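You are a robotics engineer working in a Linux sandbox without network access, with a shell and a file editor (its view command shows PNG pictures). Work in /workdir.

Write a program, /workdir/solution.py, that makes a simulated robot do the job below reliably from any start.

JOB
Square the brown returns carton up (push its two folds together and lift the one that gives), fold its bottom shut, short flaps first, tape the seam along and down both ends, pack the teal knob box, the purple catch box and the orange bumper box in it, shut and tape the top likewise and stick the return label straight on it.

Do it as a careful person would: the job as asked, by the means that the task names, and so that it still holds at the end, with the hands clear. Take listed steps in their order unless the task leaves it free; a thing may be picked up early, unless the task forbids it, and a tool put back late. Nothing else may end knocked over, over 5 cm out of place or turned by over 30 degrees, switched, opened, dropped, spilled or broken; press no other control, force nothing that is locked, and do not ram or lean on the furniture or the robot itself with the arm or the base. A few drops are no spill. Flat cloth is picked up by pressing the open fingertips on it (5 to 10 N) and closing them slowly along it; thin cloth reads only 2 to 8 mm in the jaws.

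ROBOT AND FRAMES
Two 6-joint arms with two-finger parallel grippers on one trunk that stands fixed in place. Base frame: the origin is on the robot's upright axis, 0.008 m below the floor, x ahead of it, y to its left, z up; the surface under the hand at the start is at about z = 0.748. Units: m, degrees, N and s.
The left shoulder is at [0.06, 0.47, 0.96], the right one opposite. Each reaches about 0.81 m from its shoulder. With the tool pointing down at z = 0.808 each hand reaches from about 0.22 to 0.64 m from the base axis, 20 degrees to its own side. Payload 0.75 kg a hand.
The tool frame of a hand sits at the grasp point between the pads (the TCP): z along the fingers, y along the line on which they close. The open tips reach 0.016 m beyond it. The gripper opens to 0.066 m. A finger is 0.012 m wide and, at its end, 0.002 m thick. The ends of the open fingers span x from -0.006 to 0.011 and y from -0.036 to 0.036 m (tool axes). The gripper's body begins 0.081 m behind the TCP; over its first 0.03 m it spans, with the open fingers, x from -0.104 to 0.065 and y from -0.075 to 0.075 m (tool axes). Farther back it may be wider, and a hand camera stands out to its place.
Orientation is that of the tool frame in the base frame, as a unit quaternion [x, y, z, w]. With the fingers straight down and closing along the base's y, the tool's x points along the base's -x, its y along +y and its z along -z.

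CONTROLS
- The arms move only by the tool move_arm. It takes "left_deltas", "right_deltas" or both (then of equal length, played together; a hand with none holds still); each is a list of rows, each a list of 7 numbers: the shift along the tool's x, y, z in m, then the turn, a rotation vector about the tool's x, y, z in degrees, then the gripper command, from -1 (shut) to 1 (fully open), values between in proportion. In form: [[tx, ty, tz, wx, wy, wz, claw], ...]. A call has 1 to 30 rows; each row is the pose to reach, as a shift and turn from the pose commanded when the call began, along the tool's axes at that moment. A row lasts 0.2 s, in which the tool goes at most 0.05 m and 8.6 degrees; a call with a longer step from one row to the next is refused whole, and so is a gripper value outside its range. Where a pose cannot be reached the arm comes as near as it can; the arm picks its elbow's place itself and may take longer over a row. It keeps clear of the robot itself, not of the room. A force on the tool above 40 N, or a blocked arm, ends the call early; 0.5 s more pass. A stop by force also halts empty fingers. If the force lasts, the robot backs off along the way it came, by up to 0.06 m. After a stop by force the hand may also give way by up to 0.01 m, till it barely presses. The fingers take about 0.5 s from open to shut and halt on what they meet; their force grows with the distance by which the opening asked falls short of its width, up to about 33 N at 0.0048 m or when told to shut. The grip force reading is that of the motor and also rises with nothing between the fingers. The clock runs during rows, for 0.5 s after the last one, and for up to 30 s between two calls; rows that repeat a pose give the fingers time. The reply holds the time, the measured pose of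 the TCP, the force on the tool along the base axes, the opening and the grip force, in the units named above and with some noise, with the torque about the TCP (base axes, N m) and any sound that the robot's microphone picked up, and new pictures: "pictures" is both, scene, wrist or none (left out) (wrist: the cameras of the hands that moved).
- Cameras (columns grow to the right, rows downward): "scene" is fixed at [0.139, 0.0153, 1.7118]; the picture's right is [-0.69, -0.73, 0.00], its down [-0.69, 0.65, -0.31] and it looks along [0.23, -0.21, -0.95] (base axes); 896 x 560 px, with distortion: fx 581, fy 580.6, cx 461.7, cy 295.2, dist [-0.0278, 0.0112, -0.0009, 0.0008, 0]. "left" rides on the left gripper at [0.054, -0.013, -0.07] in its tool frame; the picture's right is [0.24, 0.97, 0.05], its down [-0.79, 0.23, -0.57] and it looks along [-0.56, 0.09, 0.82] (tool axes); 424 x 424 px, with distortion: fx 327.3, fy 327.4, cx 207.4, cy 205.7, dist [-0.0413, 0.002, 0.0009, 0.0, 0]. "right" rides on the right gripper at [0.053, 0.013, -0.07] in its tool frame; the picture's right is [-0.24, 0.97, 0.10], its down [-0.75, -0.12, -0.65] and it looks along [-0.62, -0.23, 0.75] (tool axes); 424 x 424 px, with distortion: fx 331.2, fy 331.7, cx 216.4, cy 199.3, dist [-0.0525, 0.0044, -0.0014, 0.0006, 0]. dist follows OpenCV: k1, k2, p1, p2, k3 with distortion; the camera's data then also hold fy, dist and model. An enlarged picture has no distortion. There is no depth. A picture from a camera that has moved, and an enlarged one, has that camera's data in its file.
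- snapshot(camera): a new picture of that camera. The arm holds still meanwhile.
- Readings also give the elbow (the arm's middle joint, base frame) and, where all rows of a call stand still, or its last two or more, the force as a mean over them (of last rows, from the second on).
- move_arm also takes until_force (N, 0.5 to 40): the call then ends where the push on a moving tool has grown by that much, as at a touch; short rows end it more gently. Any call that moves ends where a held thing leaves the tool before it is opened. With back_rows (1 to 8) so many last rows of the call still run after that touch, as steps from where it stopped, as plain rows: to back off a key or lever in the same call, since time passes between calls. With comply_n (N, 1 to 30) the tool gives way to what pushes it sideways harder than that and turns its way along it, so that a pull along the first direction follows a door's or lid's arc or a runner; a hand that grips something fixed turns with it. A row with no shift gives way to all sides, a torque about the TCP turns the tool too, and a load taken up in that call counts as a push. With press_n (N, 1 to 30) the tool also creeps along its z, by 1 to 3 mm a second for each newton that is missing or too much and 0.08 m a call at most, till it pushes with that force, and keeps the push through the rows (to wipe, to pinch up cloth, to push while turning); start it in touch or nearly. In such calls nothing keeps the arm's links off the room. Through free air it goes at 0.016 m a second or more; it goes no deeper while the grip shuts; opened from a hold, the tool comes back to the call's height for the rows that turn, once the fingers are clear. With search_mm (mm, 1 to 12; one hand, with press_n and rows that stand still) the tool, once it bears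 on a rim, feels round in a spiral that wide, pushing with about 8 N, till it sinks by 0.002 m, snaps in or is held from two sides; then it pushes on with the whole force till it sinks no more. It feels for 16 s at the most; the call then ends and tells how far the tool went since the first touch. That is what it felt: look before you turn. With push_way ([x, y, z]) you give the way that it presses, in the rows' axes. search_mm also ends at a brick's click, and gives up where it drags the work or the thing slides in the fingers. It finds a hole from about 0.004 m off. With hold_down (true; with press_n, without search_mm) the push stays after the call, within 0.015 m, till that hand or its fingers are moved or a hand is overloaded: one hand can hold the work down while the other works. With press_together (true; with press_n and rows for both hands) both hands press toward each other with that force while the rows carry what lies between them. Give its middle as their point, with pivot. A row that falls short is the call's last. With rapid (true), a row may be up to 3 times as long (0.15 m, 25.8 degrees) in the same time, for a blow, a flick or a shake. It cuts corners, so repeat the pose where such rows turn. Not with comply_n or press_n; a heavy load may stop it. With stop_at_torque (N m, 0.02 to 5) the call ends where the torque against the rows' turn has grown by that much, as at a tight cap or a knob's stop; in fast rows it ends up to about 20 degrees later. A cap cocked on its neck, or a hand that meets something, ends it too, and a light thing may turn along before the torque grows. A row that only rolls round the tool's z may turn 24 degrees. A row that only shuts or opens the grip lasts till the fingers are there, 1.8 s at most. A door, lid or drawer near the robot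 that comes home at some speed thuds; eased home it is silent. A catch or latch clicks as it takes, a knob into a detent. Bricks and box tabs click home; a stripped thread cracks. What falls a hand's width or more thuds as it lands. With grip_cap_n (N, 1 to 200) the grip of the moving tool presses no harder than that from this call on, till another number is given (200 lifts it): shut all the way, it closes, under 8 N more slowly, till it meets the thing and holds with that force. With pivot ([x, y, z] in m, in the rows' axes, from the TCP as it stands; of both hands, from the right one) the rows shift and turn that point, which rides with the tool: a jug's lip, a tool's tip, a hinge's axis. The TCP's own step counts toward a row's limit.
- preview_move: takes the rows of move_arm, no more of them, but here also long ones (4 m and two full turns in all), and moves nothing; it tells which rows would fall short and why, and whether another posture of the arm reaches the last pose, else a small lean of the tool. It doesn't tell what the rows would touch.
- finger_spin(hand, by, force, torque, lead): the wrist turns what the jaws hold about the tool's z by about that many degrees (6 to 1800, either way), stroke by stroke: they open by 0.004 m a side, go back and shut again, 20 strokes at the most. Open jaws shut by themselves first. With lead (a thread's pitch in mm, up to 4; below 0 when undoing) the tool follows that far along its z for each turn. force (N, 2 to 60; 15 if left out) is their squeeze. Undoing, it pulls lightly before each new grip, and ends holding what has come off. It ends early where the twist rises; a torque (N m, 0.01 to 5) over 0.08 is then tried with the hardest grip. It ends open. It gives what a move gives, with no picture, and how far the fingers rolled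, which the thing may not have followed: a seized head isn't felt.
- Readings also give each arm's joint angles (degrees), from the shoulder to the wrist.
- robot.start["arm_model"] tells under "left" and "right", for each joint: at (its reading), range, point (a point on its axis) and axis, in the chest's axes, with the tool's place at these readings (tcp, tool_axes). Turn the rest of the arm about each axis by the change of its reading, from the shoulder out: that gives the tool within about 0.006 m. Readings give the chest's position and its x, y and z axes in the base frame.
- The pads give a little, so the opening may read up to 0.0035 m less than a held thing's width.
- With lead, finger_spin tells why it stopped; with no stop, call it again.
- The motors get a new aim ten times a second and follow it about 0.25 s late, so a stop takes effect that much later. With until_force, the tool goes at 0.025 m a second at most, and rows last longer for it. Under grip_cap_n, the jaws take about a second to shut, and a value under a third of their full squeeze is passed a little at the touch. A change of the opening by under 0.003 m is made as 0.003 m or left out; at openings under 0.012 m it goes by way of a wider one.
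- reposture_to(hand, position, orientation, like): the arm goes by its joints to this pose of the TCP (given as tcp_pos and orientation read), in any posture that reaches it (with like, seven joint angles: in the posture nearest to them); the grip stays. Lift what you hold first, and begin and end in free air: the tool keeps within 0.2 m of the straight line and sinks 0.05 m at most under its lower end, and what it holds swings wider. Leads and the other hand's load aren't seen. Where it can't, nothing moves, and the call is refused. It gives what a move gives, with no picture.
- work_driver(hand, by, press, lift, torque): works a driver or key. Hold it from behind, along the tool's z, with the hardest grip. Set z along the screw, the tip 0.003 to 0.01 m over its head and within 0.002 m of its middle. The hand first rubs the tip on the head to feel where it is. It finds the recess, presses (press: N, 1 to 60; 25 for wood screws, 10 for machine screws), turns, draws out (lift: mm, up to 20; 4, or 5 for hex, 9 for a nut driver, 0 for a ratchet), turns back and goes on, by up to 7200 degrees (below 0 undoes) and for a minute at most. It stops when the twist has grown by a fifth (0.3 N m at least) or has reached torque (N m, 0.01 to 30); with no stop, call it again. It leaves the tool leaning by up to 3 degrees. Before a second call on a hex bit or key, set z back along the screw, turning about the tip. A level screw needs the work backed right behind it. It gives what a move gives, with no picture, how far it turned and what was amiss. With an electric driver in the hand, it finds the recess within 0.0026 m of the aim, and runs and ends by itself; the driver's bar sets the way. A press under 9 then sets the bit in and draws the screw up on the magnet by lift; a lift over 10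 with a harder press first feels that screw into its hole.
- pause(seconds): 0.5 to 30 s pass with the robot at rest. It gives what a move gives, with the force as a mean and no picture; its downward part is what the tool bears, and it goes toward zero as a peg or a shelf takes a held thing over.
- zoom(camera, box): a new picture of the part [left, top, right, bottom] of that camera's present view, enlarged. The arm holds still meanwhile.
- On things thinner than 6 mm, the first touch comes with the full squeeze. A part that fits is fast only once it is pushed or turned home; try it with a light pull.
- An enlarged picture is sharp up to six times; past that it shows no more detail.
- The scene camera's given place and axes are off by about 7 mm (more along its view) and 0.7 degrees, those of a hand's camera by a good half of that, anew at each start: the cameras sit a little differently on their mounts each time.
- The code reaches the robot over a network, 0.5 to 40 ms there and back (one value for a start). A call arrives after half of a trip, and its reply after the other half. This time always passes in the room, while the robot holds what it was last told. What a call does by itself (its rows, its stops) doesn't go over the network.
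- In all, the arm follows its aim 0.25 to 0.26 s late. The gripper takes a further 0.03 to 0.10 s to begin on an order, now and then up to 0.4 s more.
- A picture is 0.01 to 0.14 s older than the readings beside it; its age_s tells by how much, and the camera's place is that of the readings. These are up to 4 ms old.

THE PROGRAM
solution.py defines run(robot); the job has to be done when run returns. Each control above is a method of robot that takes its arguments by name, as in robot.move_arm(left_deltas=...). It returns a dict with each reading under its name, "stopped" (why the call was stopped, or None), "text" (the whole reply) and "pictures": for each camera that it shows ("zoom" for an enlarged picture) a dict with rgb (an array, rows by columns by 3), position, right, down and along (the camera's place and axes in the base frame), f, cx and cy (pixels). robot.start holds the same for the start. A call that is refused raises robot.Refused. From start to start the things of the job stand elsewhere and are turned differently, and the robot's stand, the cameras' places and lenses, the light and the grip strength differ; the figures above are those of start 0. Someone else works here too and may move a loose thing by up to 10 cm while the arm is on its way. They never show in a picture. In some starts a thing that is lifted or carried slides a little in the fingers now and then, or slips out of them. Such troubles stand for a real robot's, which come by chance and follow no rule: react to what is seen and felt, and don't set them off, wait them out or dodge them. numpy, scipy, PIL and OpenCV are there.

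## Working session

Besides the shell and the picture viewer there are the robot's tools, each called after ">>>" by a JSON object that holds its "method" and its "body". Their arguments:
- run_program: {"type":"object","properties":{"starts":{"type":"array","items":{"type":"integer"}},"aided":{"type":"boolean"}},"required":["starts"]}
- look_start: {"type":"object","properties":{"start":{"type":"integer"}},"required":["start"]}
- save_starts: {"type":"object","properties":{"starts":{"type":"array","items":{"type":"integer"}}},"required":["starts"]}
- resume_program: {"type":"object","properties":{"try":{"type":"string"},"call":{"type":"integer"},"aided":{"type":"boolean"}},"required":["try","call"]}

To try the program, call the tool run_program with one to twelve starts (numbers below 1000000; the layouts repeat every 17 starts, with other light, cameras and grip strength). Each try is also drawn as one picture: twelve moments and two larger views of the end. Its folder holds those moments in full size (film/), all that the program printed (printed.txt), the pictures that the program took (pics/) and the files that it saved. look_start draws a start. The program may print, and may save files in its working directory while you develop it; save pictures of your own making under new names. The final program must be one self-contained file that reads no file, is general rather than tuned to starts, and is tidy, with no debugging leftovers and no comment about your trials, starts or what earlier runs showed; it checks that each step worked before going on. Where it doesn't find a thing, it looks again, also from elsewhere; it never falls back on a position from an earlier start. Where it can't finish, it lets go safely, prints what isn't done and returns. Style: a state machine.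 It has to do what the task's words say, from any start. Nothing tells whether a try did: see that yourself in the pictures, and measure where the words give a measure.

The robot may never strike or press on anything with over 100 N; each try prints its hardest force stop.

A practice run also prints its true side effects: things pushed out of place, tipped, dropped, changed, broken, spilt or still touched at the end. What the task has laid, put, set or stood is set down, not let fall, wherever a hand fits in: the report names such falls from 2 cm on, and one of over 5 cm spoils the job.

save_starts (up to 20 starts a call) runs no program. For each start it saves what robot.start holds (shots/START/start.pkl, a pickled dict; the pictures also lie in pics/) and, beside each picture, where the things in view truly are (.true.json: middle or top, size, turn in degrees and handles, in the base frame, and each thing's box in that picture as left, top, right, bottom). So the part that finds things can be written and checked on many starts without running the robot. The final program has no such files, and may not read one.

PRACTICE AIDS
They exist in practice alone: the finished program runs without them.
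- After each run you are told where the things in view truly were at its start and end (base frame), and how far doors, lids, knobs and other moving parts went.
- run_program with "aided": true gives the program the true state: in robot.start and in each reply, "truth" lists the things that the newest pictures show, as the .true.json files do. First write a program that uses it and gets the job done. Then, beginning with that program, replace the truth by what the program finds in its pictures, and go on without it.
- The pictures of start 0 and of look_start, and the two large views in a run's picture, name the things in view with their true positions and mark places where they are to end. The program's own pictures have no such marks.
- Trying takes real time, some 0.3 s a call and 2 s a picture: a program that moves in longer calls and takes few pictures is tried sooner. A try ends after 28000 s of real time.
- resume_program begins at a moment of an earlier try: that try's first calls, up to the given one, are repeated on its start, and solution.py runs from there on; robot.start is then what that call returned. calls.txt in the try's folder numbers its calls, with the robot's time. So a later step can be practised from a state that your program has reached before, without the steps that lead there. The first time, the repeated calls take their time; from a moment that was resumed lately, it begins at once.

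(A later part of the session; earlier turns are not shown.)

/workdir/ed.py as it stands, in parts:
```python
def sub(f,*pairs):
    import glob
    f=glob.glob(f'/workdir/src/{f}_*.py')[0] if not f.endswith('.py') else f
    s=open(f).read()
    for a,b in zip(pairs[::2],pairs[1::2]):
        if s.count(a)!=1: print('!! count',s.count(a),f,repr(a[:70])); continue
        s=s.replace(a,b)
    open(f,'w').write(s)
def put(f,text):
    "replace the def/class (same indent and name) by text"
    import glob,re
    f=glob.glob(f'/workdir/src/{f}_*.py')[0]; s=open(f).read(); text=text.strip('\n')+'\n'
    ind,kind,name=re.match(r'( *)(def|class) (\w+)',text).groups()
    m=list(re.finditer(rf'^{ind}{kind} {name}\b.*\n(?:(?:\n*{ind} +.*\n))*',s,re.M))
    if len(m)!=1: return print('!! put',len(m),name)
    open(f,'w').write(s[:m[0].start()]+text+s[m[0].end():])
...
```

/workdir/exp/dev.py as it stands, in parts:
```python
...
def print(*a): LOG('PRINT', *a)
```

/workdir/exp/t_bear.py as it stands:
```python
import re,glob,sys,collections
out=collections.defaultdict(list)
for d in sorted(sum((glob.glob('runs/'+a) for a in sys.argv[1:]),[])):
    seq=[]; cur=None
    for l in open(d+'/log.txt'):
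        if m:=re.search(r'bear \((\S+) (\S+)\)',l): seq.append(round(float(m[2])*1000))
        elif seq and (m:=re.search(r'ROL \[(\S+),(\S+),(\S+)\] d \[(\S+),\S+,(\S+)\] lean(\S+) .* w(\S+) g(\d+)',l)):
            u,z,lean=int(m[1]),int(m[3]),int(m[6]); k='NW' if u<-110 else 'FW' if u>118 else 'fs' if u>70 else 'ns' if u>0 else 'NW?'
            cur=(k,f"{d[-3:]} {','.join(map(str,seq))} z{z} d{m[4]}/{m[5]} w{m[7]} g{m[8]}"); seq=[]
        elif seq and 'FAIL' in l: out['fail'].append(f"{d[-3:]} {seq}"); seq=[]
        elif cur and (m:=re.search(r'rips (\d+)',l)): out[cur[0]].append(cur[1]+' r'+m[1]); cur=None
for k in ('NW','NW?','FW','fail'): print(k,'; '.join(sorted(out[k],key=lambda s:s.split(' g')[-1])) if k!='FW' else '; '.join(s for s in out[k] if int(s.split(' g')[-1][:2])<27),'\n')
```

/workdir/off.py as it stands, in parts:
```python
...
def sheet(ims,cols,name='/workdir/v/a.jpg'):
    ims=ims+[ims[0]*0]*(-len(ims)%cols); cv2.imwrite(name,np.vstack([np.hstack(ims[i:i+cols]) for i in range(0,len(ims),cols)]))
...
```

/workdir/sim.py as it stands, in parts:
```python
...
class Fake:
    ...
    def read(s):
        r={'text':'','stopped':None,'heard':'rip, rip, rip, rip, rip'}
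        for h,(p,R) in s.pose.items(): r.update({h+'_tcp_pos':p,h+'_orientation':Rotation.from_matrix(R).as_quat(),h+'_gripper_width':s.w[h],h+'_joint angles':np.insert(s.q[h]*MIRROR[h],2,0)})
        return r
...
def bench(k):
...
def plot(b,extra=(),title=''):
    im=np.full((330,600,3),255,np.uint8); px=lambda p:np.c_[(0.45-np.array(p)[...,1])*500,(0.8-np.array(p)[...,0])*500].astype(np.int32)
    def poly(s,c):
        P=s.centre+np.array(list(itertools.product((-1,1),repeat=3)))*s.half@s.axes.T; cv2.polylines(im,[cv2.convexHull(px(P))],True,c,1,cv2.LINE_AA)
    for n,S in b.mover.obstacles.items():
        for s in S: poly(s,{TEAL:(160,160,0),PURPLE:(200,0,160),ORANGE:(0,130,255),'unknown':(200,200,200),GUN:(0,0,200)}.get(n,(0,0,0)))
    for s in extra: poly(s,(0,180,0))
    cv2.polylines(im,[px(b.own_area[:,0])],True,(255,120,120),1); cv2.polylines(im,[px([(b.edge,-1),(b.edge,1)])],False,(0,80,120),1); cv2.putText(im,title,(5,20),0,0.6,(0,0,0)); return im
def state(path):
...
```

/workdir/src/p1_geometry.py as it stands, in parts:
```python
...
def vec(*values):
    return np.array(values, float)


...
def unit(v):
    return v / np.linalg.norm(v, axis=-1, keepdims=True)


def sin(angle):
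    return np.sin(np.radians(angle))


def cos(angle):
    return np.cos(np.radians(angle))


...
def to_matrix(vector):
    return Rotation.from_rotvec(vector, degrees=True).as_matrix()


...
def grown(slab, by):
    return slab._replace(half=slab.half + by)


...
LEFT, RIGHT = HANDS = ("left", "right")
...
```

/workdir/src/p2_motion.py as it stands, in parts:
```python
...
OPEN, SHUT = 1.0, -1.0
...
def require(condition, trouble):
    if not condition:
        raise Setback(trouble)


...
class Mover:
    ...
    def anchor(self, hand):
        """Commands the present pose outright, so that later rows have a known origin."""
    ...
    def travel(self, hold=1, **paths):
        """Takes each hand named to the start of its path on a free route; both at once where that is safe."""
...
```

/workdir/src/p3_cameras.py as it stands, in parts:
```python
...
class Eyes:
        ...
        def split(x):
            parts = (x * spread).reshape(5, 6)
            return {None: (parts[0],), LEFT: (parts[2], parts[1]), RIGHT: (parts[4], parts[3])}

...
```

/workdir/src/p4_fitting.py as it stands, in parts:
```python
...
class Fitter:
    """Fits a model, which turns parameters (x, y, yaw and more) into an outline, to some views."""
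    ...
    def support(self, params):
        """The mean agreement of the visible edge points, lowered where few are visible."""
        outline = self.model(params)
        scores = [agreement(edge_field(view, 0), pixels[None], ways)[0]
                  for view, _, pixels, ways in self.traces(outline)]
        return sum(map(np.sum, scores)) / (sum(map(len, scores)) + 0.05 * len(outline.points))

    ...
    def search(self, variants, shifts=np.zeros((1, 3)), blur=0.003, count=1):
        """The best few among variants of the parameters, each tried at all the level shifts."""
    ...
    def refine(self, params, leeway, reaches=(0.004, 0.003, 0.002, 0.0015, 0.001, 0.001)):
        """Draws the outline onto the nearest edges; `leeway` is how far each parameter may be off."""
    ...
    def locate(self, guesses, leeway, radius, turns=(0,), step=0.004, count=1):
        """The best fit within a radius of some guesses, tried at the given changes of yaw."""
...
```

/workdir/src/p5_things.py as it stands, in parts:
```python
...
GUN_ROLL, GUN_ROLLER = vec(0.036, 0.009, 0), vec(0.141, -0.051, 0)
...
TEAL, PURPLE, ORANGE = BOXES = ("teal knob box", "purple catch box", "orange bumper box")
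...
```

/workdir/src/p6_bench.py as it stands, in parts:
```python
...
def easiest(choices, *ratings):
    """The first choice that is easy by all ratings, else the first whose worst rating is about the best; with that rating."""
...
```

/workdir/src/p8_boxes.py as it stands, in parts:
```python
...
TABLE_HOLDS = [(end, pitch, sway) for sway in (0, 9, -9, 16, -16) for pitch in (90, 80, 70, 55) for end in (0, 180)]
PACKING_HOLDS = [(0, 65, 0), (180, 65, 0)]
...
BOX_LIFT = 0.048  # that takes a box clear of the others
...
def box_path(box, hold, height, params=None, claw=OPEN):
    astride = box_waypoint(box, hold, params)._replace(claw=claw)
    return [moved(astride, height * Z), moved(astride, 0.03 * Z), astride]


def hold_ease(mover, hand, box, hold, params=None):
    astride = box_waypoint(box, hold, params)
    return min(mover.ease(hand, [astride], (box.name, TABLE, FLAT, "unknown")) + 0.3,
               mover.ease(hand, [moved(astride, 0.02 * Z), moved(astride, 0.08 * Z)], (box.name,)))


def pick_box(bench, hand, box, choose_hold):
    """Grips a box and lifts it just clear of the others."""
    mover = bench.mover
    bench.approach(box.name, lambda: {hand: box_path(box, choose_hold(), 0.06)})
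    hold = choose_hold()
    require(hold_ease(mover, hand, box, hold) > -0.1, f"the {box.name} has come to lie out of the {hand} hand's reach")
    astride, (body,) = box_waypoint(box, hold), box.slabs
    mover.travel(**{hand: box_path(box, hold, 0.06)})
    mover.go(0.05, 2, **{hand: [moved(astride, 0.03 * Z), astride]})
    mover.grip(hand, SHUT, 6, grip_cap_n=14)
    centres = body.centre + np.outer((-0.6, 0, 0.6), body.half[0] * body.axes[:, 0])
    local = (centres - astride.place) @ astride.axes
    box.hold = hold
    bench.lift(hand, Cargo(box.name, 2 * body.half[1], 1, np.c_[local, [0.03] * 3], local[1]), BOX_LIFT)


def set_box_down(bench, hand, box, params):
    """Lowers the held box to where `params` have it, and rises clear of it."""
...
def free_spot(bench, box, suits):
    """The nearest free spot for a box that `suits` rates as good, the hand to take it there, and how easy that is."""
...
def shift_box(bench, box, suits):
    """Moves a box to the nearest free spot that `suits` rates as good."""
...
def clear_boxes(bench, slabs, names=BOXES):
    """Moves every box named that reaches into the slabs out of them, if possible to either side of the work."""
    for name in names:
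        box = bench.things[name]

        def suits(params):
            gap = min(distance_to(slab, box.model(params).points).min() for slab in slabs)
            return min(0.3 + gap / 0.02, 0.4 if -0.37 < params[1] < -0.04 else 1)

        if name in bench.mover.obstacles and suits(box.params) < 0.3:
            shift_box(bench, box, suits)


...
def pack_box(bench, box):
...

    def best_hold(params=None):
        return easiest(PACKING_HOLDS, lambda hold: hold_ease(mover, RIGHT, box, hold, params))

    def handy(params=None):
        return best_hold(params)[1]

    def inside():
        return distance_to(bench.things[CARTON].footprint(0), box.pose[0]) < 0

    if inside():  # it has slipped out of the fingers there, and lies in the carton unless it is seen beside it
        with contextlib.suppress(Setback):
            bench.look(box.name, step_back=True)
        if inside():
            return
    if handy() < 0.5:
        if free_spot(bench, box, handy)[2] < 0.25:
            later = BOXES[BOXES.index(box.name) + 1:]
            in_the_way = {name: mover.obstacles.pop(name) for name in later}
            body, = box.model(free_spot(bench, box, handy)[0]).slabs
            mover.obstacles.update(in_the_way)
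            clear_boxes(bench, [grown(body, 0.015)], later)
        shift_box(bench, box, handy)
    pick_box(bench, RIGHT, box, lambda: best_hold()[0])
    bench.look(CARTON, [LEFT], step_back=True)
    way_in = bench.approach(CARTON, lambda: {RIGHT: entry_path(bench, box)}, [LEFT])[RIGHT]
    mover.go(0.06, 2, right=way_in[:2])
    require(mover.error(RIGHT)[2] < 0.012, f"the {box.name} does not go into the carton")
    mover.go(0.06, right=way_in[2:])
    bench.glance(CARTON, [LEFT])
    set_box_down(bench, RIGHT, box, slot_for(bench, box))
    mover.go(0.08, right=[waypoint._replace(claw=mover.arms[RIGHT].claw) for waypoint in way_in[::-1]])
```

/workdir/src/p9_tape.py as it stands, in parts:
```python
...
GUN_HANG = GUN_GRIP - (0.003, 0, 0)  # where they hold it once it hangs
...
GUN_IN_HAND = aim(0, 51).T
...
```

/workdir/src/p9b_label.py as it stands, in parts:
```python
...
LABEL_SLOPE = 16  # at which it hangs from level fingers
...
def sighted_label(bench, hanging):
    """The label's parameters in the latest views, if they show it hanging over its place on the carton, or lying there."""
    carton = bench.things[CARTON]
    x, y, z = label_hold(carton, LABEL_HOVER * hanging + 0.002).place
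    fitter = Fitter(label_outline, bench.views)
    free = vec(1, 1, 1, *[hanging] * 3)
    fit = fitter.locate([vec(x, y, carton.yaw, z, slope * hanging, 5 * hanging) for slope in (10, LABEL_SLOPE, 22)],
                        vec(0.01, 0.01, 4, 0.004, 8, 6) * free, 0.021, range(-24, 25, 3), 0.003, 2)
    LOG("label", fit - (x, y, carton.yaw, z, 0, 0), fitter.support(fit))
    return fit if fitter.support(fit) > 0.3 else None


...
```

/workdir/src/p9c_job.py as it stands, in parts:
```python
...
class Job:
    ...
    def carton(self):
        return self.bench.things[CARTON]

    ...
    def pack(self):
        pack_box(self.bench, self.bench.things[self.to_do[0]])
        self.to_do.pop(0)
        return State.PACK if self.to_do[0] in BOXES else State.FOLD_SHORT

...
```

```bash
cd /workdir; cat sim.py; cat dry.py; cat DRY; cat exp/dev.py; cat build.sh B
```

```text
# offline kinematic stand-in: sim.bench(k) gives a Bench for layout k whose looks change nothing
exec(open('/workdir/off.py').read())
def DUMP(*a,**k): pass
def TRACE(*a,**k): pass
def SAVE(*a): pass
class Fake:
    Refused=type('Refused',(Exception,),{})
    def __init__(s):
        s.q={h:vec(-20*MIRROR[h][0],-35,125,0,80,0) for h in HANDS}; s.pose={h:forward(h,s.q[h]) for h in HANDS}; s.pose={h:(p-0.016*R[:,2],R) for h,(p,R) in s.pose.items()}; s.w={h:0.066 for h in HANDS}; s.t=0; s.warn=[]; s.mover=None; s.q3=180
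        s.start=dict(s.read(),pictures=pickle.load(open('/workdir/shots/0/start.pkl','rb'))['pictures'])
    def read(s):
        r={'text':'','stopped':None,'heard':'rip, rip, rip, rip, rip'}
        for h,(p,R) in s.pose.items(): r.update({h+'_tcp_pos':p,h+'_orientation':Rotation.from_matrix(R).as_quat(),h+'_gripper_width':s.w[h],h+'_joint angles':np.insert(s.q[h]*MIRROR[h],2,0)})
        return r
    def reposture_to(s,**k): return s.read()
    def pause(s,seconds): s.t+=seconds; return s.read()
    def move_arm(s,**k):
        for h in HANDS:
            p0,R0=s.pose[h]
            for row in k.get(h+'_deltas',[]):
                n=len(k[h+'_deltas']); p,R=p0+R0@row[:3],R0@to_matrix(row[3:6]); pp,RR=s.pose[h]
                if np.linalg.norm(p-pp)>0.05 or angle_between(R,RR)>8.6: s.warn.append(f'ROW {h} {np.linalg.norm(p-pp):.3f} {angle_between(R,RR):.1f}')
                s.pose[h]=p,R; s.w[h]=0.033*(row[6]+1); q=s.q[h]=nearest(inverse(h,p+0.016*R[:,2],R),s.q[h]); s.warn+=['LIMIT']*int(abs(q[3:]).max()>175.3 and 'LIMIT' not in s.warn); s.q3=min(s.q3,q[2])
        s.t+=0.5+0.2*n; g=s.mover.clearance(LEFT,s.mover.arms[LEFT].q,ignore=s.mover.obstacles)
        if g<0.005: s.warn.append(f'ARMS {g:.3f}')
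        return s.read()
EDGE={0:.2,1:.28,2:.22,3:.19,4:.196,5:.252,6:.184,7:.308,9:.19,10:.328,12:.256,15:.224}
def bench(k):
    L=pickle.load(open(f'/workdir/cache/lay{k}.pkl','rb')); r=Fake(); m=r.mover=Mover(r)
    for h in HANDS: m.anchor(h)
    b=Bench(m); g=globals(); g['table_height']=lambda P:L[FLAT][3]; g['table_edge']=lambda *a:L.get('edge') or EDGE[k]
    def find(t,*a):
        if t.params is None: t.params=L[t.name]
        return True
    Mover.holding=lambda *a:True; Thing.find=find; Carton.sighted=lambda c,*a,**k:(c,1); Mover.error=lambda *a:NOUGHT
    Eyes.wrist=Eyes.scene=Eyes.calibrate=lambda *a:None
    b.survey(0); return b
LAYS=[k for k in range(17) if os.path.exists(f'/workdir/cache/lay{k}.pkl')]
def why(m,h,path,ignore=()):
    q=m.arms[h].postures(path); C,r=m.arms[h].balls(q,max(w.claw for w in path))
    G={n:min(((distance_to(s,C)-r).min(),np.unravel_index((distance_to(s,C)-r).argmin(),C.shape[:2])) for s in S) for n,S in m.obstacles.items() if n not in ignore}; n=min(G,key=G.get)
    M=np.minimum(q-JOINT_LOW,JOINT_HIGH-q); i,j=np.unravel_index(M.argmin(),M.shape)
    return f"{h[0]}: q3 {q[:,2].min():.0f} q{j+1}={q[i,j]:.0f}@{i} {n[:5]} {G[n][0]*1000:.0f}@{G[n][1][0]}b{G[n][1][1]}"+(' WIND' if abs(np.diff(q,axis=0)).max(initial=0)>120 else '')
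Mover.closing_in=lambda m:0
def plot(b,extra=(),title=''):
    im=np.full((330,600,3),255,np.uint8); px=lambda p:np.c_[(0.45-np.array(p)[...,1])*500,(0.8-np.array(p)[...,0])*500].astype(np.int32)
    def poly(s,c):
        P=s.centre+np.array(list(itertools.product((-1,1),repeat=3)))*s.half@s.axes.T; cv2.polylines(im,[cv2.convexHull(px(P))],True,c,1,cv2.LINE_AA)
    for n,S in b.mover.obstacles.items():
        for s in S: poly(s,{TEAL:(160,160,0),PURPLE:(200,0,160),ORANGE:(0,130,255),'unknown':(200,200,200),GUN:(0,0,200)}.get(n,(0,0,0)))
    for s in extra: poly(s,(0,180,0))
    cv2.polylines(im,[px(b.own_area[:,0])],True,(255,120,120),1); cv2.polylines(im,[px([(b.edge,-1),(b.edge,1)])],False,(0,80,120),1); cv2.putText(im,title,(5,20),0,0.6,(0,0,0)); return im
def state(path):
    import io
    class U(pickle.Unpickler):
        def persistent_load(s,k):
            if k[0]=='robot': return None
            if k[0]=='g': return globals()[k[1]]
            if k[0]=='img': return np.zeros(k[1],np.uint8)
            t=things_of_the_job()[k[1]]; t.params=k[2]; return t
    return U(open(path,'rb')).load()[2]
def looks_bare(*a): return False
def sighted_label(b,up):
    x,y,z=label_hold(b.things[CARTON],up*LABEL_HOVER).place; return vec(x,y,b.things[CARTON].yaw,z,0,0)
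def sight_gun(b): pass
_op=Mover.opening; Mover.opening=lambda m,h: 0.0233 if m.arms[h].cargo.name==GUN else _op(m,h)
Mover.push=lambda *a:20
# dry.py k0 step [STOP]: kinematic dry run of the whole job
exec(open('/workdir/sim.py').read())
import traceback
S={}; W={}; IM=[]
def SPOT(*a): pass
def LOG(*a):
    if a[0]=='spot' and S.get(c:=sys._getframe(2).f_code.co_name)!=str(a): S[c]=str(a); print('    spot',sys._getframe(2).f_code.co_name[:4],a[1][:3],round(a[2],1))
    elif a[0]=='shift': print('    shift',a[1][:4],a[2][:3],round(a[3],1),a[4][0])
    elif a[0] in ('reach','pinch'): print('   ',*a)
    elif a[0]=='drag' and a[1].any(): print('   ',*a)
def sighted_grip(b,g): return g
_go=Mover.go
def go(m,speed=0.12,hold=1,**P):
    for h,p in P.items():
        ig=(FLAT,TABLE,CARTON,'unknown')+{'TAKE_GUN':(GUN,),'RETURN_GUN':(GUN,),'TAKE_LABEL':(LABEL,),'PACK':BOXES,'MAKE_ROOM':BOXES,'SET_IN_PLACE':BOXES}.get(state.name,())
        e=m.ease(h,p,ig)
        if e<W.get(h,(0.25,))[0]: W[h]=(e,why(m,h,p,ig))
    _go(m,speed,hold,**P)
Mover.go=go
for k in (eval(sys.argv[1]) if len(sys.argv)>1 else LAYS):
    b=bench(k); job=Job.__new__(Job); job.__init__(Fake()); job.mover,job.bench=b.mover,b; r=b.mover.robot; job.gun_home=job.gun_left_at=b.things[GUN].params; state=State.MAKE_ROOM; print('LAYOUT',k); W.clear(); t0=time.time(); n=0; IM=[plot(b,title=f'{k}')]
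    try:
        while state!=State.DONE:
            t=time.time(); new=getattr(job,state.name.lower())()
            r.warn+=[w[1] for w in W.values()]; W.clear()
            if r.warn or time.time()-t>15: print('   ',state.name,r.warn,round(time.time()-t)); r.warn=[]
            if state.name in('MAKE_ROOM','SET_IN_PLACE') and (not IM or (plot(b)[30:]!=IM[-1][30:]).mean()>0.01): IM.append(plot(b,title=f'{k} {state.name} {job.to_do[0]}'))
            state=new; n+=1; assert n<80
    except Exception as e: print('    FAIL',state.name,r.warn,' < '.join(f.name+':'+str(f.lineno) for f in traceback.extract_tb(e.__traceback__)[:0:-1]),repr(e))
    IM.append(plot(b,title=f'{k} {state.name}'))
    IM=IM[:9]; IM+=[IM[0]*0+255]*(-len(IM)%3); cv2.imwrite(f'v/lay{k}.png',np.vstack([np.hstack([i[:,60:520] for i in IM[j:j+3]]) for j in range(0,len(IM),3)]))
    print('    robot s',round(r.t),'cpu',round(time.time()-t0))
#!/bin/bash
cd /workdir; ./dry.sh "$@" | grep -v "^    \(shift\|spot\|pinch\|drag\)" | tr -s ' \n' ' ' | sed 's/LAYOUT/\n/g; s/robot s//g'; echo
_sb = Job.set_back
def _sb2(job, state, e):
    LOG('FAIL', '<'.join(f.name for f in traceback.extract_tb(e.__traceback__)[:0:-1] if f.name not in ('play', '_play2', 'require')), repr(e)[:150]); job.bench.eyes.scene(vec(0.42, -0.15, 0.8), 0.4); LOG('T')
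    if not isinstance(e, (Setback, job.mover.robot.Refused)): LOG(traceback.format_exc()[-400:]); return State.DONE
    return _sb(job, state, e)
Job.set_back = _sb2
def run(robot):
    robot = Spy(robot)
    if STATE: tag, job = RESTORE(robot); state = State[tag]
    else: job, state = Job(robot), State.SURVEY
    for _ in range(170):
        SAVE(state.name, job)
        if state.name in (STOP, 'DONE'): break
        state = job.advance(state)
    LOG('TODO', job.to_do)
def print(*a): LOG('PRINT', *a)
#!/bin/bash
# build.sh STOPSTATE [state.pkl] [extra.py] -> solution.py (dev)
cd /workdir; cat src/p?_*.py src/p9?_*.py src/harness.py > solution.py
python3 -c "
import sys,zlib,base64
print('STATE =', repr(base64.b64encode(zlib.compress(open(sys.argv[1],'rb').read()))) if len(sys.argv)>1 and sys.argv[1]!='-' else None)" $2 >> solution.py
echo "STOP = '$1'" >> solution.py
cat exp/dev.py $3 >> solution.py; python3 -m py_compile solution.py
#!/bin/bash
cd /workdir; (python3 _e.py && echo > _e.py && ./build.sh "$@" && echo built) || echo "broken (" > solution.py
```

```bash
cd /workdir; cat > /tmp/a.py <<'E'
exec(open('/workdir/sim.py').read())
job=state('runs/093_start302/state_378.pkl'); b=job.bench; m=job.mover
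box=b.things[TEAL]
def handy(params=None,box=box): return easiest(PACKING_HOLDS, lambda hold: hold_ease(m, RIGHT, box, hold, params))[1]
for n in BOXES: print(n,b.things[n].params, handy(None,b.things[n]), [round(max(hold_ease(m,h,b.things[n],ho) for ho in TABLE_HOLDS),2) for h in HANDS])
t=time.time(); print(free_spot(b,box,handy),time.time()-t)
later=BOXES[1:]
w={n:m.obstacles.pop(n) for n in later}
g=free_spot(b,box,handy); print(g,time.time()-t); m.obstacles.update(w)
ims=[plot(b,box.model(g[0]).slabs)]
for n in later:
    o=b.things[n]; g=free_spot(b,o,lambda p:handy(p,o)); print(n,g); ims.append(plot(b,o.model(g[0]).slabs))
sheet(ims,2)
E
python3 - < /tmp/a.py; W=150 ./F 302 0 378 | grep shift
```

```text
teal knob box [ 0.383  0.149 14.903  0.737  1.044] -3.99070679288594 [np.float64(1.0), np.float64(-0.7)]
purple catch box [  0.495   0.093 114.592   0.737   1.047] -3.99070679288594 [np.float64(0.81), np.float64(-3.99)]
orange bumper box [  0.39    0.074 205.788   0.737   1.049] 0.009766495853054558 [np.float64(0.48), np.float64(0.11)]
(array([ 0.383,  0.074, 44.903,  0.737,  1.044]), 'left', np.float64(4.04768811061255e-15)) 12.071969032287598
(array([ 0.383,  0.059, 74.903,  0.737,  1.044]), 'left', np.float64(0.5952224819435357)) 21.683050870895386
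purple catch box (array([ 0.36 ,  0.033, 84.592,  0.737,  1.047]), 'left', np.float64(4.04768811061255e-15))
orange bumper box (array([  0.36 ,   0.059, 265.788,   0.737,   1.049]), 'left', np.float64(0.6348922852986494))
28 shift purple catch box (-.000 .015 30 0 0) .662 ['left']
40 shift orange bumper box (.015 .030 60 0 0) .507 ['right']
378 shift orange bumper box (-.000 .075 -30 0 0) -1.73e-15 ['left']
378 FAIL shift_box<clear_boxes<pack_box<pack ('there is no free spot for the orange bumper box')
```

View /workdir/v/a.jpg

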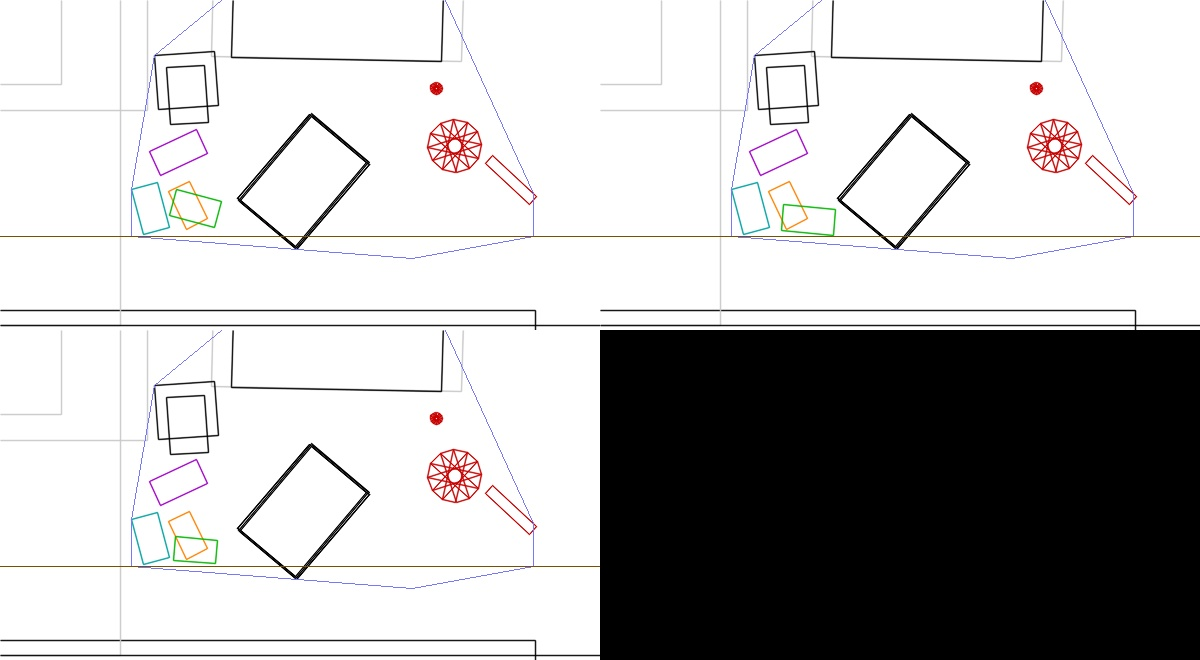

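```bash
cd /workdir; cat > _e.py <<'E'
from ed import *
put('p8','''def shift_box(bench, box, suits, least_ease=0.1):
    """Moves a box to the nearest free spot that `suits` rates as good; returns whether there is one."""
    mover = bench.mover
    goal, hand, ease = free_spot(bench, box, suits)
    LOG("shift", box.name, goal - box.params, ease, [hand])
    if ease < least_ease:
        return False
    pick_box(bench, hand, box, lambda: easiest(TABLE_HOLDS, lambda hold: hold_ease(mover, hand, box, hold),
                                               lambda hold: hold_ease(mover, hand, box, hold, goal))[0])
    mover.travel(**{hand: box_path(box, box.hold, BOX_LIFT, goal, SHUT)})
    set_box_down(bench, hand, box, goal)
    return True
''')
sub('p8','''def pick_box(bench, hand, box, choose_hold):''','''def packing_hold(mover, box, params=None):
    """The right hand's easiest hold for packing a box, and how easy it is."""
    return easiest(PACKING_HOLDS, lambda hold: hold_ease(mover, RIGHT, box, hold, params))


def pick_box(bench, hand, box, choose_hold):''',
'''        if name in bench.mover.obstacles and suits(box.params) < 0.3:
            shift_box(bench, box, suits)
''','''        if name in bench.mover.obstacles and suits(box.params) < 0.3 and not shift_box(bench, box, suits):
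            handed_on = shift_box(bench, box, lambda params: packing_hold(bench.mover, box, params)[1])
            require(handed_on and shift_box(bench, box, suits), f"there is no free spot for the {name}")
''',
'''    def best_hold(params=None):
        return easiest(PACKING_HOLDS, lambda hold: hold_ease(mover, RIGHT, box, hold, params))

    def handy(params=None):
        return best_hold(params)[1]
''','''    def handy(params=None):
        return packing_hold(mover, box, params)[1]
''',
'''    if handy() < 0.5:
        if free_spot(bench, box, handy)[2] < 0.25:
            later = BOXES[BOXES.index(box.name) + 1:]
            in_the_way = {name: mover.obstacles.pop(name) for name in later}
            body, = box.model(free_spot(bench, box, handy)[0]).slabs
            mover.obstacles.update(in_the_way)
            clear_boxes(bench, [grown(body, 0.015)], later)
        shift_box(bench, box, handy)
    pick_box(bench, RIGHT, box, lambda: best_hold()[0])
''','''    if handy() < 0.5 and not shift_box(bench, box, handy, 0.25):
        later = BOXES[BOXES.index(box.name) + 1:]
        in_the_way = {name: mover.obstacles.pop(name) for name in later}
        body, = box.model(free_spot(bench, box, handy)[0]).slabs
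        mover.obstacles.update(in_the_way)
        clear_boxes(bench, [grown(body, 0.015)], later)
        require(shift_box(bench, box, handy), f"there is no free spot for the {box.name}")
    pick_box(bench, RIGHT, box, lambda: packing_hold(mover, box)[0])
''')
sub('p9b','''    fitter = Fitter(label_outline, bench.views)
    free = vec(1, 1, 1, *[hanging] * 3)
    fit = fitter.locate([vec(x, y, carton.yaw, z, slope * hanging, 5 * hanging) for slope in (10, LABEL_SLOPE, 22)],
                        vec(0.01, 0.01, 4, 0.004, 8, 6) * free, 0.021, range(-24, 25, 3), 0.003, 2)
    LOG("label", fit - (x, y, carton.yaw, z, 0, 0), fitter.support(fit))
    return fit if fitter.support(fit) > 0.3 else None
''','''    together, singly = Fitter(label_outline, bench.views), [Fitter(label_outline, [view]) for view in bench.views]
    leeway = vec(0.01, 0.01, 4, 0.004, 8, 6) * vec(1, 1, 1, *[hanging] * 3)
    fit = together.locate([vec(x, y, carton.yaw, z, slope * hanging, 5 * hanging) for slope in (10, LABEL_SLOPE, 22)],
                          leeway, 0.021, range(-24, 25, 3), 0.003, 2)
    clearest = max(fitter.support(fitter.refine(fit, leeway / 5, (0.002, 0.001, 0.001))) for fitter in singly)
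    LOG("label", fit - (x, y, carton.yaw, z, 0, 0), together.support(fit), clearest)
    return fit if together.support(fit) > 0.3 or clearest > 0.56 else None
''')
E
./B DONE; cat > /tmp/a.py <<'E'
exec(open('/workdir/sim.py').read())
job=state('runs/093_start302/state_378.pkl'); b=job.bench; m=job.mover
b0=bench(0); r=b0.mover.robot; m.robot=r; r.mover=m; m.reading=r.read()
for h in HANDS: m.arms[h].offset*=0; m.anchor(h)
def LOG(*a):
    if a[0]=='shift': print(*a)
t=time.time()
for i in range(3): print(job.pack(),r.warn,time.time()-t)
E
python3 - < /tmp/a.py
```

```text
built
shift teal knob box [-0.    -0.075 30.     0.     0.   ] 4.04768811061255e-15 ['left']
shift orange bumper box [ -0.      0.075 -30.      0.      0.   ] -1.734723475976807e-15 ['left']
shift orange bumper box [-0.03  -0.015 60.     0.     0.   ] 0.6348922852986494 ['left']
shift orange bumper box [ 0.12  -0.075 30.     0.     0.   ] 0.8210211721192442 ['left']
shift teal knob box [-0.   -0.09 60.    0.    0.  ] 0.5952224819435357 ['left']
State.PACK [] 48.41120409965515
shift purple catch box [ -0.105  -0.03  -60.      0.      0.   ] 0.6199304913886419 ['left']
State.PACK [] 52.0922167301178
shift orange bumper box [ -0.075   0.075 -60.      0.      0.   ] 0.73052716136516 ['left']
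State.FOLD_SHORT [] 56.239574670791626
```

```bash
cd /workdir; W=130 ./F 301 654 760 | grep -v "carton (\|!!" | sed 's/|.*//' | head -70
```

```text
654 == TAPE
664 gun (.001 .006 5 -.109) .308 -.0222
667  'rip'}
667   bear (.003 -.001)
668 T [-2,2,2] [-8,7,6] ROL [129,-1,-49] d [36,16,-1] lean4 t95 w24.1 g21 
670 T [-2,2,2] [-8,7,6] ROL [129,-6,-3] d [37,14,-1] lean6 t95 w24.4 g21 
671 rips 1
677 gun (-.000 .004 4 -.656) .354 .0047
680  'snap rip'}
680   bear (.002 -.004)
681 T [-2,2,2] [-6,5,7] ROL [131,1,-57] d [44,11,-8] lean4 t94 w24.8 g21 
683 T [-2,2,2] [-7,6,6] ROL [129,-5,-7] d [45,8,-7] lean5 t93 w25.1 g21 
684 rips 1
685  'snap'}
687 gun (-.002 .003 4 -.747) .249 .000317
690  'rip'}
690   bear (.001 .003)
691   bear (-.004 .003)
692 T [-2,2,2] [-5,0,-3] ROL [103,-3,13] d [11,18,-2] lean10 t94 w21.8 g21 
693  'rip rip rip rip'}
694 T [-2,2,2] [-3,-3,-3] ROL [37,-2,13] d [10,19,-3] lean10 t94 w21.8 g22 
695 rips 5
702 gun (-.004 .002 4 -.466) .346 .00143
705  'rip'}
705   bear (.002 -.003)
706 T [3,2,-2] [-3,2,-1] ROL [38,2,13] d [15,16,4] lean42 t94 w22.1 g21 
707  'rip rip rip rip'}
708  'rip rip rip rip'}
709 T [3,2,-2] [-1,4,-3] ROL [-98,2,13] d [19,15,9] lean54 t94 w22.4 g21 
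710 rips 9
713 gun (-.007 .003 2 .463) .468 .00503
716   bear (.000 -.008)
717   bear (.000 -.003)
718 T [3,2,-2] [10,-5,9] ROL [-124,-16,-34] d [-22,-4,-42] lean50 t94 w25.7 g21 
720 T [3,2,-2] [10,-4,9] ROL [-124,-18,-73] d [-23,-6,-42] lean51 t93 w26.1 g20 
721  'snap'}
721 rips 0
727 gun (-.004 .001 -1.062 8) .347 .00873
730  'rip'}
730   bear (-.001 -.008)
731   bear (-.002 -.003)
732 T [4,1,-2] [8,-5,9] ROL [-125,-15,-36] d [-27,-9,-50] lean50 t93 w27.1 g21 
733  'rip snap rip'}
734 T [4,1,-2] [8,-3,10] ROL [-125,-11,-74] d [-27,-8,-50] lean51 t93 w27.1 g20 
735  'snap'}
735 rips 3
736 == RETURN_GUN
743 find tape gun (.477 -.515 -6 .741 1.000) .453 
743 == CHECK_TAPE
748 bare [0 0 3] [.03 .05 .67 1.01 1.01 1 .94 .91 1.04 1.21 1.14 1.21 1.03 .04 .27]
753 bare [0 0 3] [.03 .05 .7 1.01 1.01 1 .94 .91 1.05 1.21 1.16 1.21 1.14 .09 .32]
758 bare [0 0 3] [.03 .03 .79 1.02 1.02 1 .97 .9 1.07 1.19 1.15 1.22 1.14 .08 .32]
758 FAIL check_tape ('some tape is missing')
759 T 
759 == RECOVER
```

```bash
cd /workdir; cat > /tmp/a.py <<'E'
exec(open('/workdir/off.py').read())
import re
print(GUN_ROLLER-GUN_HANG)
r0=unit((GUN_ROLLER-GUN_HANG)*(1,1,0)); D=[]
for d in sorted(glob.glob('runs/09[23]*')):
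    fit=None; row=[]
    for l in open(d+'/log.txt'):
        if m:=re.search(r'\] gun \((.*?)\) (\S+)',l): fit=vec(*map(float,m[1].split())); sup=float(m[2])
        elif (m:=re.search(r'ROL \[(.*?)\] d \[(.*?)\] lean(\S+) .* w(\S+) g(\d+)',l)) and fit is not None:
            rol,dd=(vec(*map(float,m[i].split(','))) for i in (1,2)); lean=float(m[3])
            kind='FW' if rol[0]>115 else 'NW' if rol[0]<-110 else 'fs' if lean<25 else 'ns'
            nom={'FW':-5,'NW':63,'fs':8,'ns':40}[kind]; lean=(lean+nom)/2
            nose=vec(sin(lean),0,-cos(lean)); y=vec(cos(lean),0,sin(lean)); rad=r0[0]*nose+r0[1]*y
            G=to_matrix(np.r_[0,fit[2:]])@GUN_IN_HAND; p=G@(GUN_ROLLER-GUN_HANG-fit[0]*X-fit[1]*Z)@GUN_IN_HAND
            pred=1000*(np.linalg.norm(p[:2])-np.linalg.norm((GUN_ROLLER-GUN_HANG)[:2]))
            D.append((kind,pred,dd@rad,sup,rol[2],int(m[5]))); row.append(f'{kind}{pred:.0f}/{dd@rad:.0f}'+f'@{rol[2]:.0f}'*(kind=='NW')); fit=None
    print(d[-3:],f'g{D[-1][5]}',*row)
for k in ('FW','fs','ns','NW'):
    A=np.array([x[1:] for x in D if x[0]==k]); print(k,len(A),A.mean(0),A.std(0),'resid',(A[:,1]-A[:,0]).std(),np.polyfit(A[:,0],A[:,1],1))
E
python3 - < /tmp/a.py
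```

```text
[ 0.188 -0.034  0.014]
209 g34 FW-2/-9 fs-4/-7 ns0/-8 NW-1/-7@-4 FW-1/-3 fs-3/-1 ns-1/-3 NW-0/-2@-13
211 g33 FW-3/-9 fs-1/-8 ns-3/-8 NW3/-7@-2 NW4/-5@-5 FW-6/-3 fs-2/-1 ns0/-3 NW-1/-2@-7
215 g22 FW-2/-4 fs-1/-2 ns-1/-2 NW-1/1@-20 NW-1/6@-22 ns1/-1 NW1/1@-19 NW2/6@-23
220 g24 FW-3/-9 fs0/-8 ns-1/-7 NW4/-3@-11 FW-5/-9 fs-2/-7 ns-2/-6 NW3/-3@-9
234 g33 FW-1/-7 fs1/-6 ns-4/-5 NW1/-5@-13 FW-1/-7 fs-7/-5 ns-6/-3 NW-1/-6@-5
236 g33 FW-3/-6 fs-0/-5 ns-2/-5 ns-4/-6 NW0/-3@-17
239 g24 FW0/-4 fs0/-3 ns-6/-3 NW1/-1@-15 FW0/-2 fs1/-2 ns-2/-1 NW3/1@-19
241 g32 FW2/-8 fs-2/-6 ns-1/-6 NW-4/-5@-11 FW0/-9 fs0/-7 ns-2/-6 NW-4/-5@-8 fs0/0
242 g33 FW-3/-2 fs-1/-0 ns2/0 ns-1/-9 NW-7/-4@-13 NW-7/-4@-11 FW-3/-3 fs-1/-2 ns1/-3 NW-1/-4@-14 NW1/-3@-10
246 g22 FW-4/-3 fs0/-3 ns0/-3 NW-1/1@-16 NW-6/3@-13 NW7/2@-11 FW-4/-6 FW-2/-1 fs-1/-0 ns2/0 NW0/3@-23 NW-6/4@-20 FW-6/1
247 g22
252 g22
301 g21 FW-2/-8 FW-1/-3 fs1/-2 ns4/3 NW5/6@-24 NW4/11@-27 FW-1/-6 FW0/-0 fs2/2 ns4/4 NW7/13@-34 NW4/15@-36 FW0/1 fs-1/-3 ns2/-6 NW3/2@-14 NW0/10@-22
302 g32 FW0/-7 fs5/-6 ns0/-5 NW3/-4@-9
303 g31 FW1/-8 fs1/-7 ns-4/-3 ns-1/-3 NW-1/-1@-18 FW-1/-8 fs2/-6 ns-1/-4 NW-1/-1@-11
304 g32 FW-3/-9 fs-1/-8 ns-3/-8 NW-5/-9@-8 FW-1/-2 fs1/-1 ns-2/-1 NW1/-0@-14
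306 g33 FW-6/-12 FW-4/-7 fs-1/-4 ns-1/-1 NW0/1@-16 FW-2/-2 fs2/-0 ns1/1 NW0/-2@-8
307 g26 FW-2/-5 fs-3/-4 ns1/-4 NW0/-1@-14 FW0/-4 fs0/2 ns3/1 NW1/4@-22
308 g31 FW-1/-8 fs-3/-7 ns-1/-7 NW-2/-5@-8 FW0/-7 fs-0/-4 ns-3/-5 NW-2/-3@-11
309 g33 FW0/-7 fs1/-4 ns-1/-2 NW2/-1@-18 NW3/-2@-16 NW1/-6@-4 FW-1/-9 fs-3/-7 ns-4/-3 NW3/-1@-13
312 g22 FW1/-3 FW2/1 fs1/-2 ns-3/-3 ns5/-8 NW4/-3@-15 NW4/-2@-15 FW0/-5 fs-1/-4 ns-1/-5 NW4/-2@-16 NW4/-1@-15
314 g33 FW0/-6 fs-2/-4 ns-1/-3 NW-1/-1@-15 FW0/-6 fs1/-5 ns1/-4 ns1/-6 NW5/-1@-9
315 g29 FW-1/-8 fs0/-7 ns-0/-5 NW4/-2@-12 FW-3/-6 fs1/-4 ns-2/-4 NW-2/-2@-12
316 g27 FW-3/-7 fs-4/-7 ns-5/-4 NW-5/-2@-12 FW-3/-4 ns-1/0 NW-1/2@-11
FW 48 [ -1.45   -5.377   0.374 -48.438  28.292] [1.994 3.017 0.068 6.943 4.941] resid 3.405010477258682 [ 0.187 -5.107]
fs 42 [-0.419 -4.017  0.352 12.238 29.071] [1.995 2.766 0.1   0.717 4.611] resid 3.057251398912197 [ 0.287 -3.896]
ns 48 [-0.721 -3.542  0.343 13.25  28.812] [2.451 2.906 0.08  4.065 4.613] resid 3.1396244783478036 [ 0.382 -3.266]
NW 58 [  0.649  -0.513   0.414 -14.362  27.948] [3.297 4.79  0.082 6.635 5.032] resid 4.957577475242389 [ 0.425 -0.789]
```

```bash
cd /workdir; W=130 ./F 301 215 300 | grep -v "carton (\|!!\|gun (" | sed 's/|.*//; s/T \[[^]]*\] //' | head -48; echo;  W=130 ./F 312 185 226 | grep -v "carton (\|!!\|gun (" | sed 's/|.*//; s/T \[[^]]*\] //' | head -48; cat exp/t_walls.py
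```

```text
215 == TAPE
228  'rip'}
228   bear (-.001 -.003)
229 [-6,3,5] ROL [129,-4,-49] d [31,18,2] lean4 t95 w23.8 g21 
231 [-9,6,10] ROL [124,-7,5] d [32,12,2] lean5 t95 w24.1 g21 
232 rips 1
241   bear (-.002 -.004)
242 [-7,2,5] ROL [127,-8,-54] d [39,5,-5] lean3 t92 w25.1 g20 
243  'rip'}
244 [-6,3,8] ROL [127,-6,-1] d [41,3,-4] lean5 t92 w25.1 g21 
245 rips 1
251  'rip'}
251   bear (-.004 -.001)
252   bear (-.004 -.001)
253 [-4,-1,-3] ROL [94,-2,13] d [-1,11,2] lean8 t91 w21.8 g21 
254  'rip rip rip rip'}
255 [-3,-3,-3] ROL [25,-3,13] d [-1,9,1] lean8 w21.8 g21 
256 rips 5
266   bear (-.000 -.002)
267 [-3,0,-1] ROL [36,1,12] d [10,3,2] lean41 t91 w22.1 g21 
268  'rip rip rip rip'}
269  'rip rip rip rip'}
270 [-2,0,-2] ROL [-104,1,11] d [12,0,5] lean52 w22.1 g21 
271 rips 8
277   bear (-.004 -.009)
278   bear (-.001 -.002)
279 [8,-7,9] ROL [-124,-10,-24] d [-22,-7,-33] lean52 t91 w25.1 g21 
281 [8,-6,8] ROL [-124,-9,-68] d [-22,-8,-34] lean52 w25.1 g21 
282 rips 0
291   bear (-.004 -.007)
292   bear (-.001 .000)
293 [6,-6,10] ROL [-124,-6,-27] d [-26,-12,-44] lean51 t91 w26.4 g21 
294  'rip'}
295 [6,-5,8] ROL [-122,-6,-69] d [-24,-13,-42] lean53 w26.4 g21 
296 rips 1
297 == RETURN_GUN
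298  'snap'}


185 == TAPE
200  'rip'}
200   bear (-.007 -.005)
201   bear (.000 .003)
202 [-7,3,1] ROL [125,3,-47] d [29,7,-2] lean4 t91 w23.9 g22 
204 [-5,4,-2] ROL [125,2,-4] d [29,5,-1] lean6 t92 w23.9 g22 
205 rips 1
214   bear (-.005 -.004)
215   bear (-.001 .003)
216 [-5,3,2] ROL [125,-4,-50] d [36,0,-8] lean3 t91 w24.5 g22 
217  'rip'}
218 [-5,3,-2] ROL [124,-2,-8] d [35,1,-6] lean4 t91 w24.5 g22 
219 rips 1
225  'rip rip'}
225   bear (-.013 -.013)
226   bear (-.008 -.026)
226 FAIL roll<tape_seam<tape ('the roller has missed its place on the carton')

exec(open('/workdir/off.py').read())
import re
rows=[]
for d in sorted(sum((glob.glob('runs/'+a) for a in os.environ['RUNS'].split()),[])):
    ims=[]
    for n in re.findall(r'\[(\d+) \d+\] bare \[\]',open(d+'/log.txt').read()):
        V,T,ex=load(f'{d}/look_{int(n):03d}_carton.pkl'); c=Carton(ex['posture'],ex['thing'],True)
        a,b=np.meshgrid(np.arange(-0.06,0.06,0.001),np.arange(0.01,-0.08,-0.001))
        for hand,end in ((RIGHT,1),(LEFT,-1)):
            v=[v for v in V if v.hand==hand][0]; P=c.top(end*END_FACE)+a[...,None]*c.across+b[...,None]*Z
            im=sample(v.rgb,v.project(P)).astype(float); ims.append(np.clip(im*150/np.median(im,axis=(0,1)),0,255).astype(np.uint8)); ims.append(np.zeros((90,3,3),np.uint8))
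        a,b=np.meshgrid(np.arange(-0.125,0.125,0.001),np.arange(0.045,-0.045,-0.001)[:90])
        im=sample(V[0].rgb,V[0].project(c.top(up=0.002)+a[...,None]*c.along+b[...,None]*c.across)).astype(float); ims.append(np.clip(im*150/np.median(im[:15],axis=(0,1)),0,255).astype(np.uint8)); ims.append(np.zeros((90,9,3),np.uint8))
    if ims:
        im=np.hstack(ims); im=np.ascontiguousarray(np.pad(im,((0,3),(0,1012-im.shape[1]),(0,0)))); cv2.putText(im,d.split('start')[1],(2,84),0,0.5,(255,0,0)); rows.append(im)
cv2.imwrite('v/a.jpg',np.vstack(rows)[...,::-1])
```

```bash
cd /workdir; for a in "302 268 279" "306 647 658" "308 594 605"; do W=230 ./F $a | grep -v "carton (\|gun (" | sed 's/| .*\(\[\.\)/| \1/' ; echo; done; python3 exp/t_bear.py '093*' | cut -c1-220 | head -30
```

```text
268  'rip rip rip rip'}
269  'rip rip rip'}
270 T [-5,-2,-1] [-5,2,-7] ROL [-127,2,-4] d [-1,15,6] lean48 t95 w21.8 g33 | [.394 -.23 .864] y-40
271 rips 7
277  'rip'}
277   bear (-.006 -.023)
277 FAIL roll<tape_seam<tape ('the roller has missed its place on the carton')
278 T | [.404 -.232 .864] y-37
278 == RECOVER


647  'rip rip rip rip'}
648 T [3,0,-4] [1,0,-2] ROL [-102,-3,12] d [9,13,5] lean53 t93 w21.9 g33 | [.419 -.132 .8] y-40
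649 rips 8
655  'rip'}
655   bear (-.002 -.005)
656   bear (-.003 -.021)
656 FAIL roll<tape_seam<tape ('the roller has missed its place on the carton')
657 T | [.428 -.126 .8] y-33
657 == RECOVER


594  'rip rip rip rip'}
595  'rip rip rip'}
596 T [-1,0,-4] [-4,0,-9] ROL [-125,-2,-6] d [1,19,6] lean48 t95 w21.7 g31 | [.416 -.104 .796] y-35
597 rips 7
603  'rip'}
603   bear (-.003 -.021)
603 FAIL roll<tape_seam<tape ('the roller has missed its place on the carton')
604 T | [.419 -.101 .796] y-32
604 == RECOVER


NW 301 -9,-2 z-24 d-22/-33 w25.1 g21 r0; 301 -8,-3 z-34 d-22/-42 w25.7 g21 r0; 301 -7,-2 z-14 d-25/-32 w24.8 g21 r0; 301 -7,0 z-27 d-26/-44 w26.4 g21 r1; 301 -8,-3 z-36 d-27/-50 w27.1 g21 r3; 301 -7,0 z-22 d-27/-45 w27.1

NW? 312 -14,-4,0 z23 d-8/3 w22.0 g22 r4; 314 -20,-4,-1 z32 d-1/7 w21.7 g33 r3 

FW 301 -3 z-49 d31/2 w23.8 g21 r1; 301 -4 z-54 d39/-5 w25.1 g20 r1; 301 -1 z-49 d36/-1 w24.1 g21 r1; 301 -4 z-57 d44/-8 w24.8 g21 r1; 301 -1,3 z-49 d50/-11 w26.1 g21 r5; 312 -5,3 z-47 d29/-2 w23.9 g22 r1; 312 -4,3 z-50 d

fail 301 [-15, -27]; 301 [-15, -28]; 302 [-23]; 306 [-5, -21]; 308 [-21]; 312 [-13, -26] 
```

```bash
cd /workdir; cat > /tmp/a.py <<'E'
import re,glob
R=[]
for d in sorted(glob.glob('runs/09[23]*')):
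    B=[]
    for l in open(d+'/log.txt'):
        if ' gun (' in l: B=[]
        elif m:=re.search(r'bear \(\S+ (\S+)\)',l): B.append(round(float(m[1])*1000))
        elif (m:=re.search(r'(\[[^]]*\]) ROL \[(.*?)\] d \[(.*?)\] lean(\S+) .* w(\S+) g(\d+)',l)) and B:
            r=list(map(int,m[2].split(',')))
            if r[0]<-80: R.append((B,r[2],m[1],m[6]))
            B=[]
for r in sorted(R): print(','.join(map(str,r[0])),f'z{r[1]} {r[2]} g{r[3]}',end='; ')
E
python3 /tmp/a.py; grep -c "def packing_hold" src/p8_boxes.py; grep -c clearest src/p9b_label.py
```

```text
-20,-4,-1 z32 [18,-11,12] g33; -14,-4,0 z23 [14,-7,4] g22; -10,2 z-13 [7,-6,5] g22; -9,-4 z-19 [9,-6,10] g22; -9,-2 z-24 [8,-7,9] g21; -9,-1 z-22 [7,-5,10] g22; -8,-3 z-36 [8,-5,9] g21; -8,-3 z-34 [10,-5,9] g21; -8,-2 z-23 [7,-6,11] g22; -8,-2 z-20 [8,-6,10] g22; -8,-2 z-15 [7,-6,4] g23; -8,-1 z-16 [8,-6,4] g22; -7,-5,-1 z-16 [7,-7,8] g22; -7,-2 z-14 [8,-7,5] g21; -7,-1 z-15 [7,-6,10] g22; -7,0 z-27 [6,-6,10] g21; -7,0 z-22 [4,-6,5] g21; -7,0 z-20 [6,-7,10] g22; -7,0 z-4 [1,-6,3] g33; -7,3 z-5 [0,-6,11] g33; -6,-5,0 z-9 [7,-6,11] g24; -6,-4 z-23 [6,-7,10] g22; -6,-2 z-19 [5,-6,12] g24; -6,0 z-13 [3,-5,11] g33; -6,1 z-11 [6,-5,6] g22; -5,-4,-2 z-11 [6,-6,10] g24; -5,-3 z-12 [3,-7,11] g27; -5,-2 z-11 [5,-6,5] g31; -5,-1 z-8 [4,-5,8] g31; -5,0 z-12 [2,-5,11] g29; -5,0 z-11 [2,-4,11] g31; -5,0 z-11 [2,-5,1] g33; -5,2 z-4 [2,-5,4] g33; -4 z-22 [3,-4,10] g26; -4 z-11 [4,-5,9] g33; -4,-2 z-14 [6,-7,12] g27; -4,0 z-16 [3,-5,9] g33; -4,1 z-10 [2,-6,4] g33; -4,3 z-2 [2,-6,14] g33; -3 z-16 [3,-5,10] g33; -3 z-15 [1,-4,8] g33; -3 z-13 [2,-5,10] g33; -3 z-8 [3,-4,8] g33; -3,-3 z-15 [8,-6,5] g22; -3,0 z-15 [5,-7,7] g24; -3,0 z-9 [4,-7,6] g32; -3,1 z-14 [0,-5,2] g32; -3,3 z-9 [1,-5,6] g33; -3,6,-2 z-17 [1,-4,4] g33; -2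 z-18 [2,-6,11] g33; -2 z-14 [3,-5,5] g33; -1 z-18 [0,-5,12] g31; -1 z-13 [2,-4,3] g32; 0 z-13 [-1,-4,5] g34; 0 z-12 [0,-2,11] g29; 0 z-8 [1,-2,14] g33; 0,-14,-9,-2 z24 [17,-8,3] g33; 2 z-5 [-4,0,9] g33; 3,-20,-6,-1 z25 [18,-10,2] g33; 4 z-11 [-9,1,8] g27; 4 z-7 [-6,-1,3] g33; 4,3 z-8 [-6,-3,4] g33; 1
3
```

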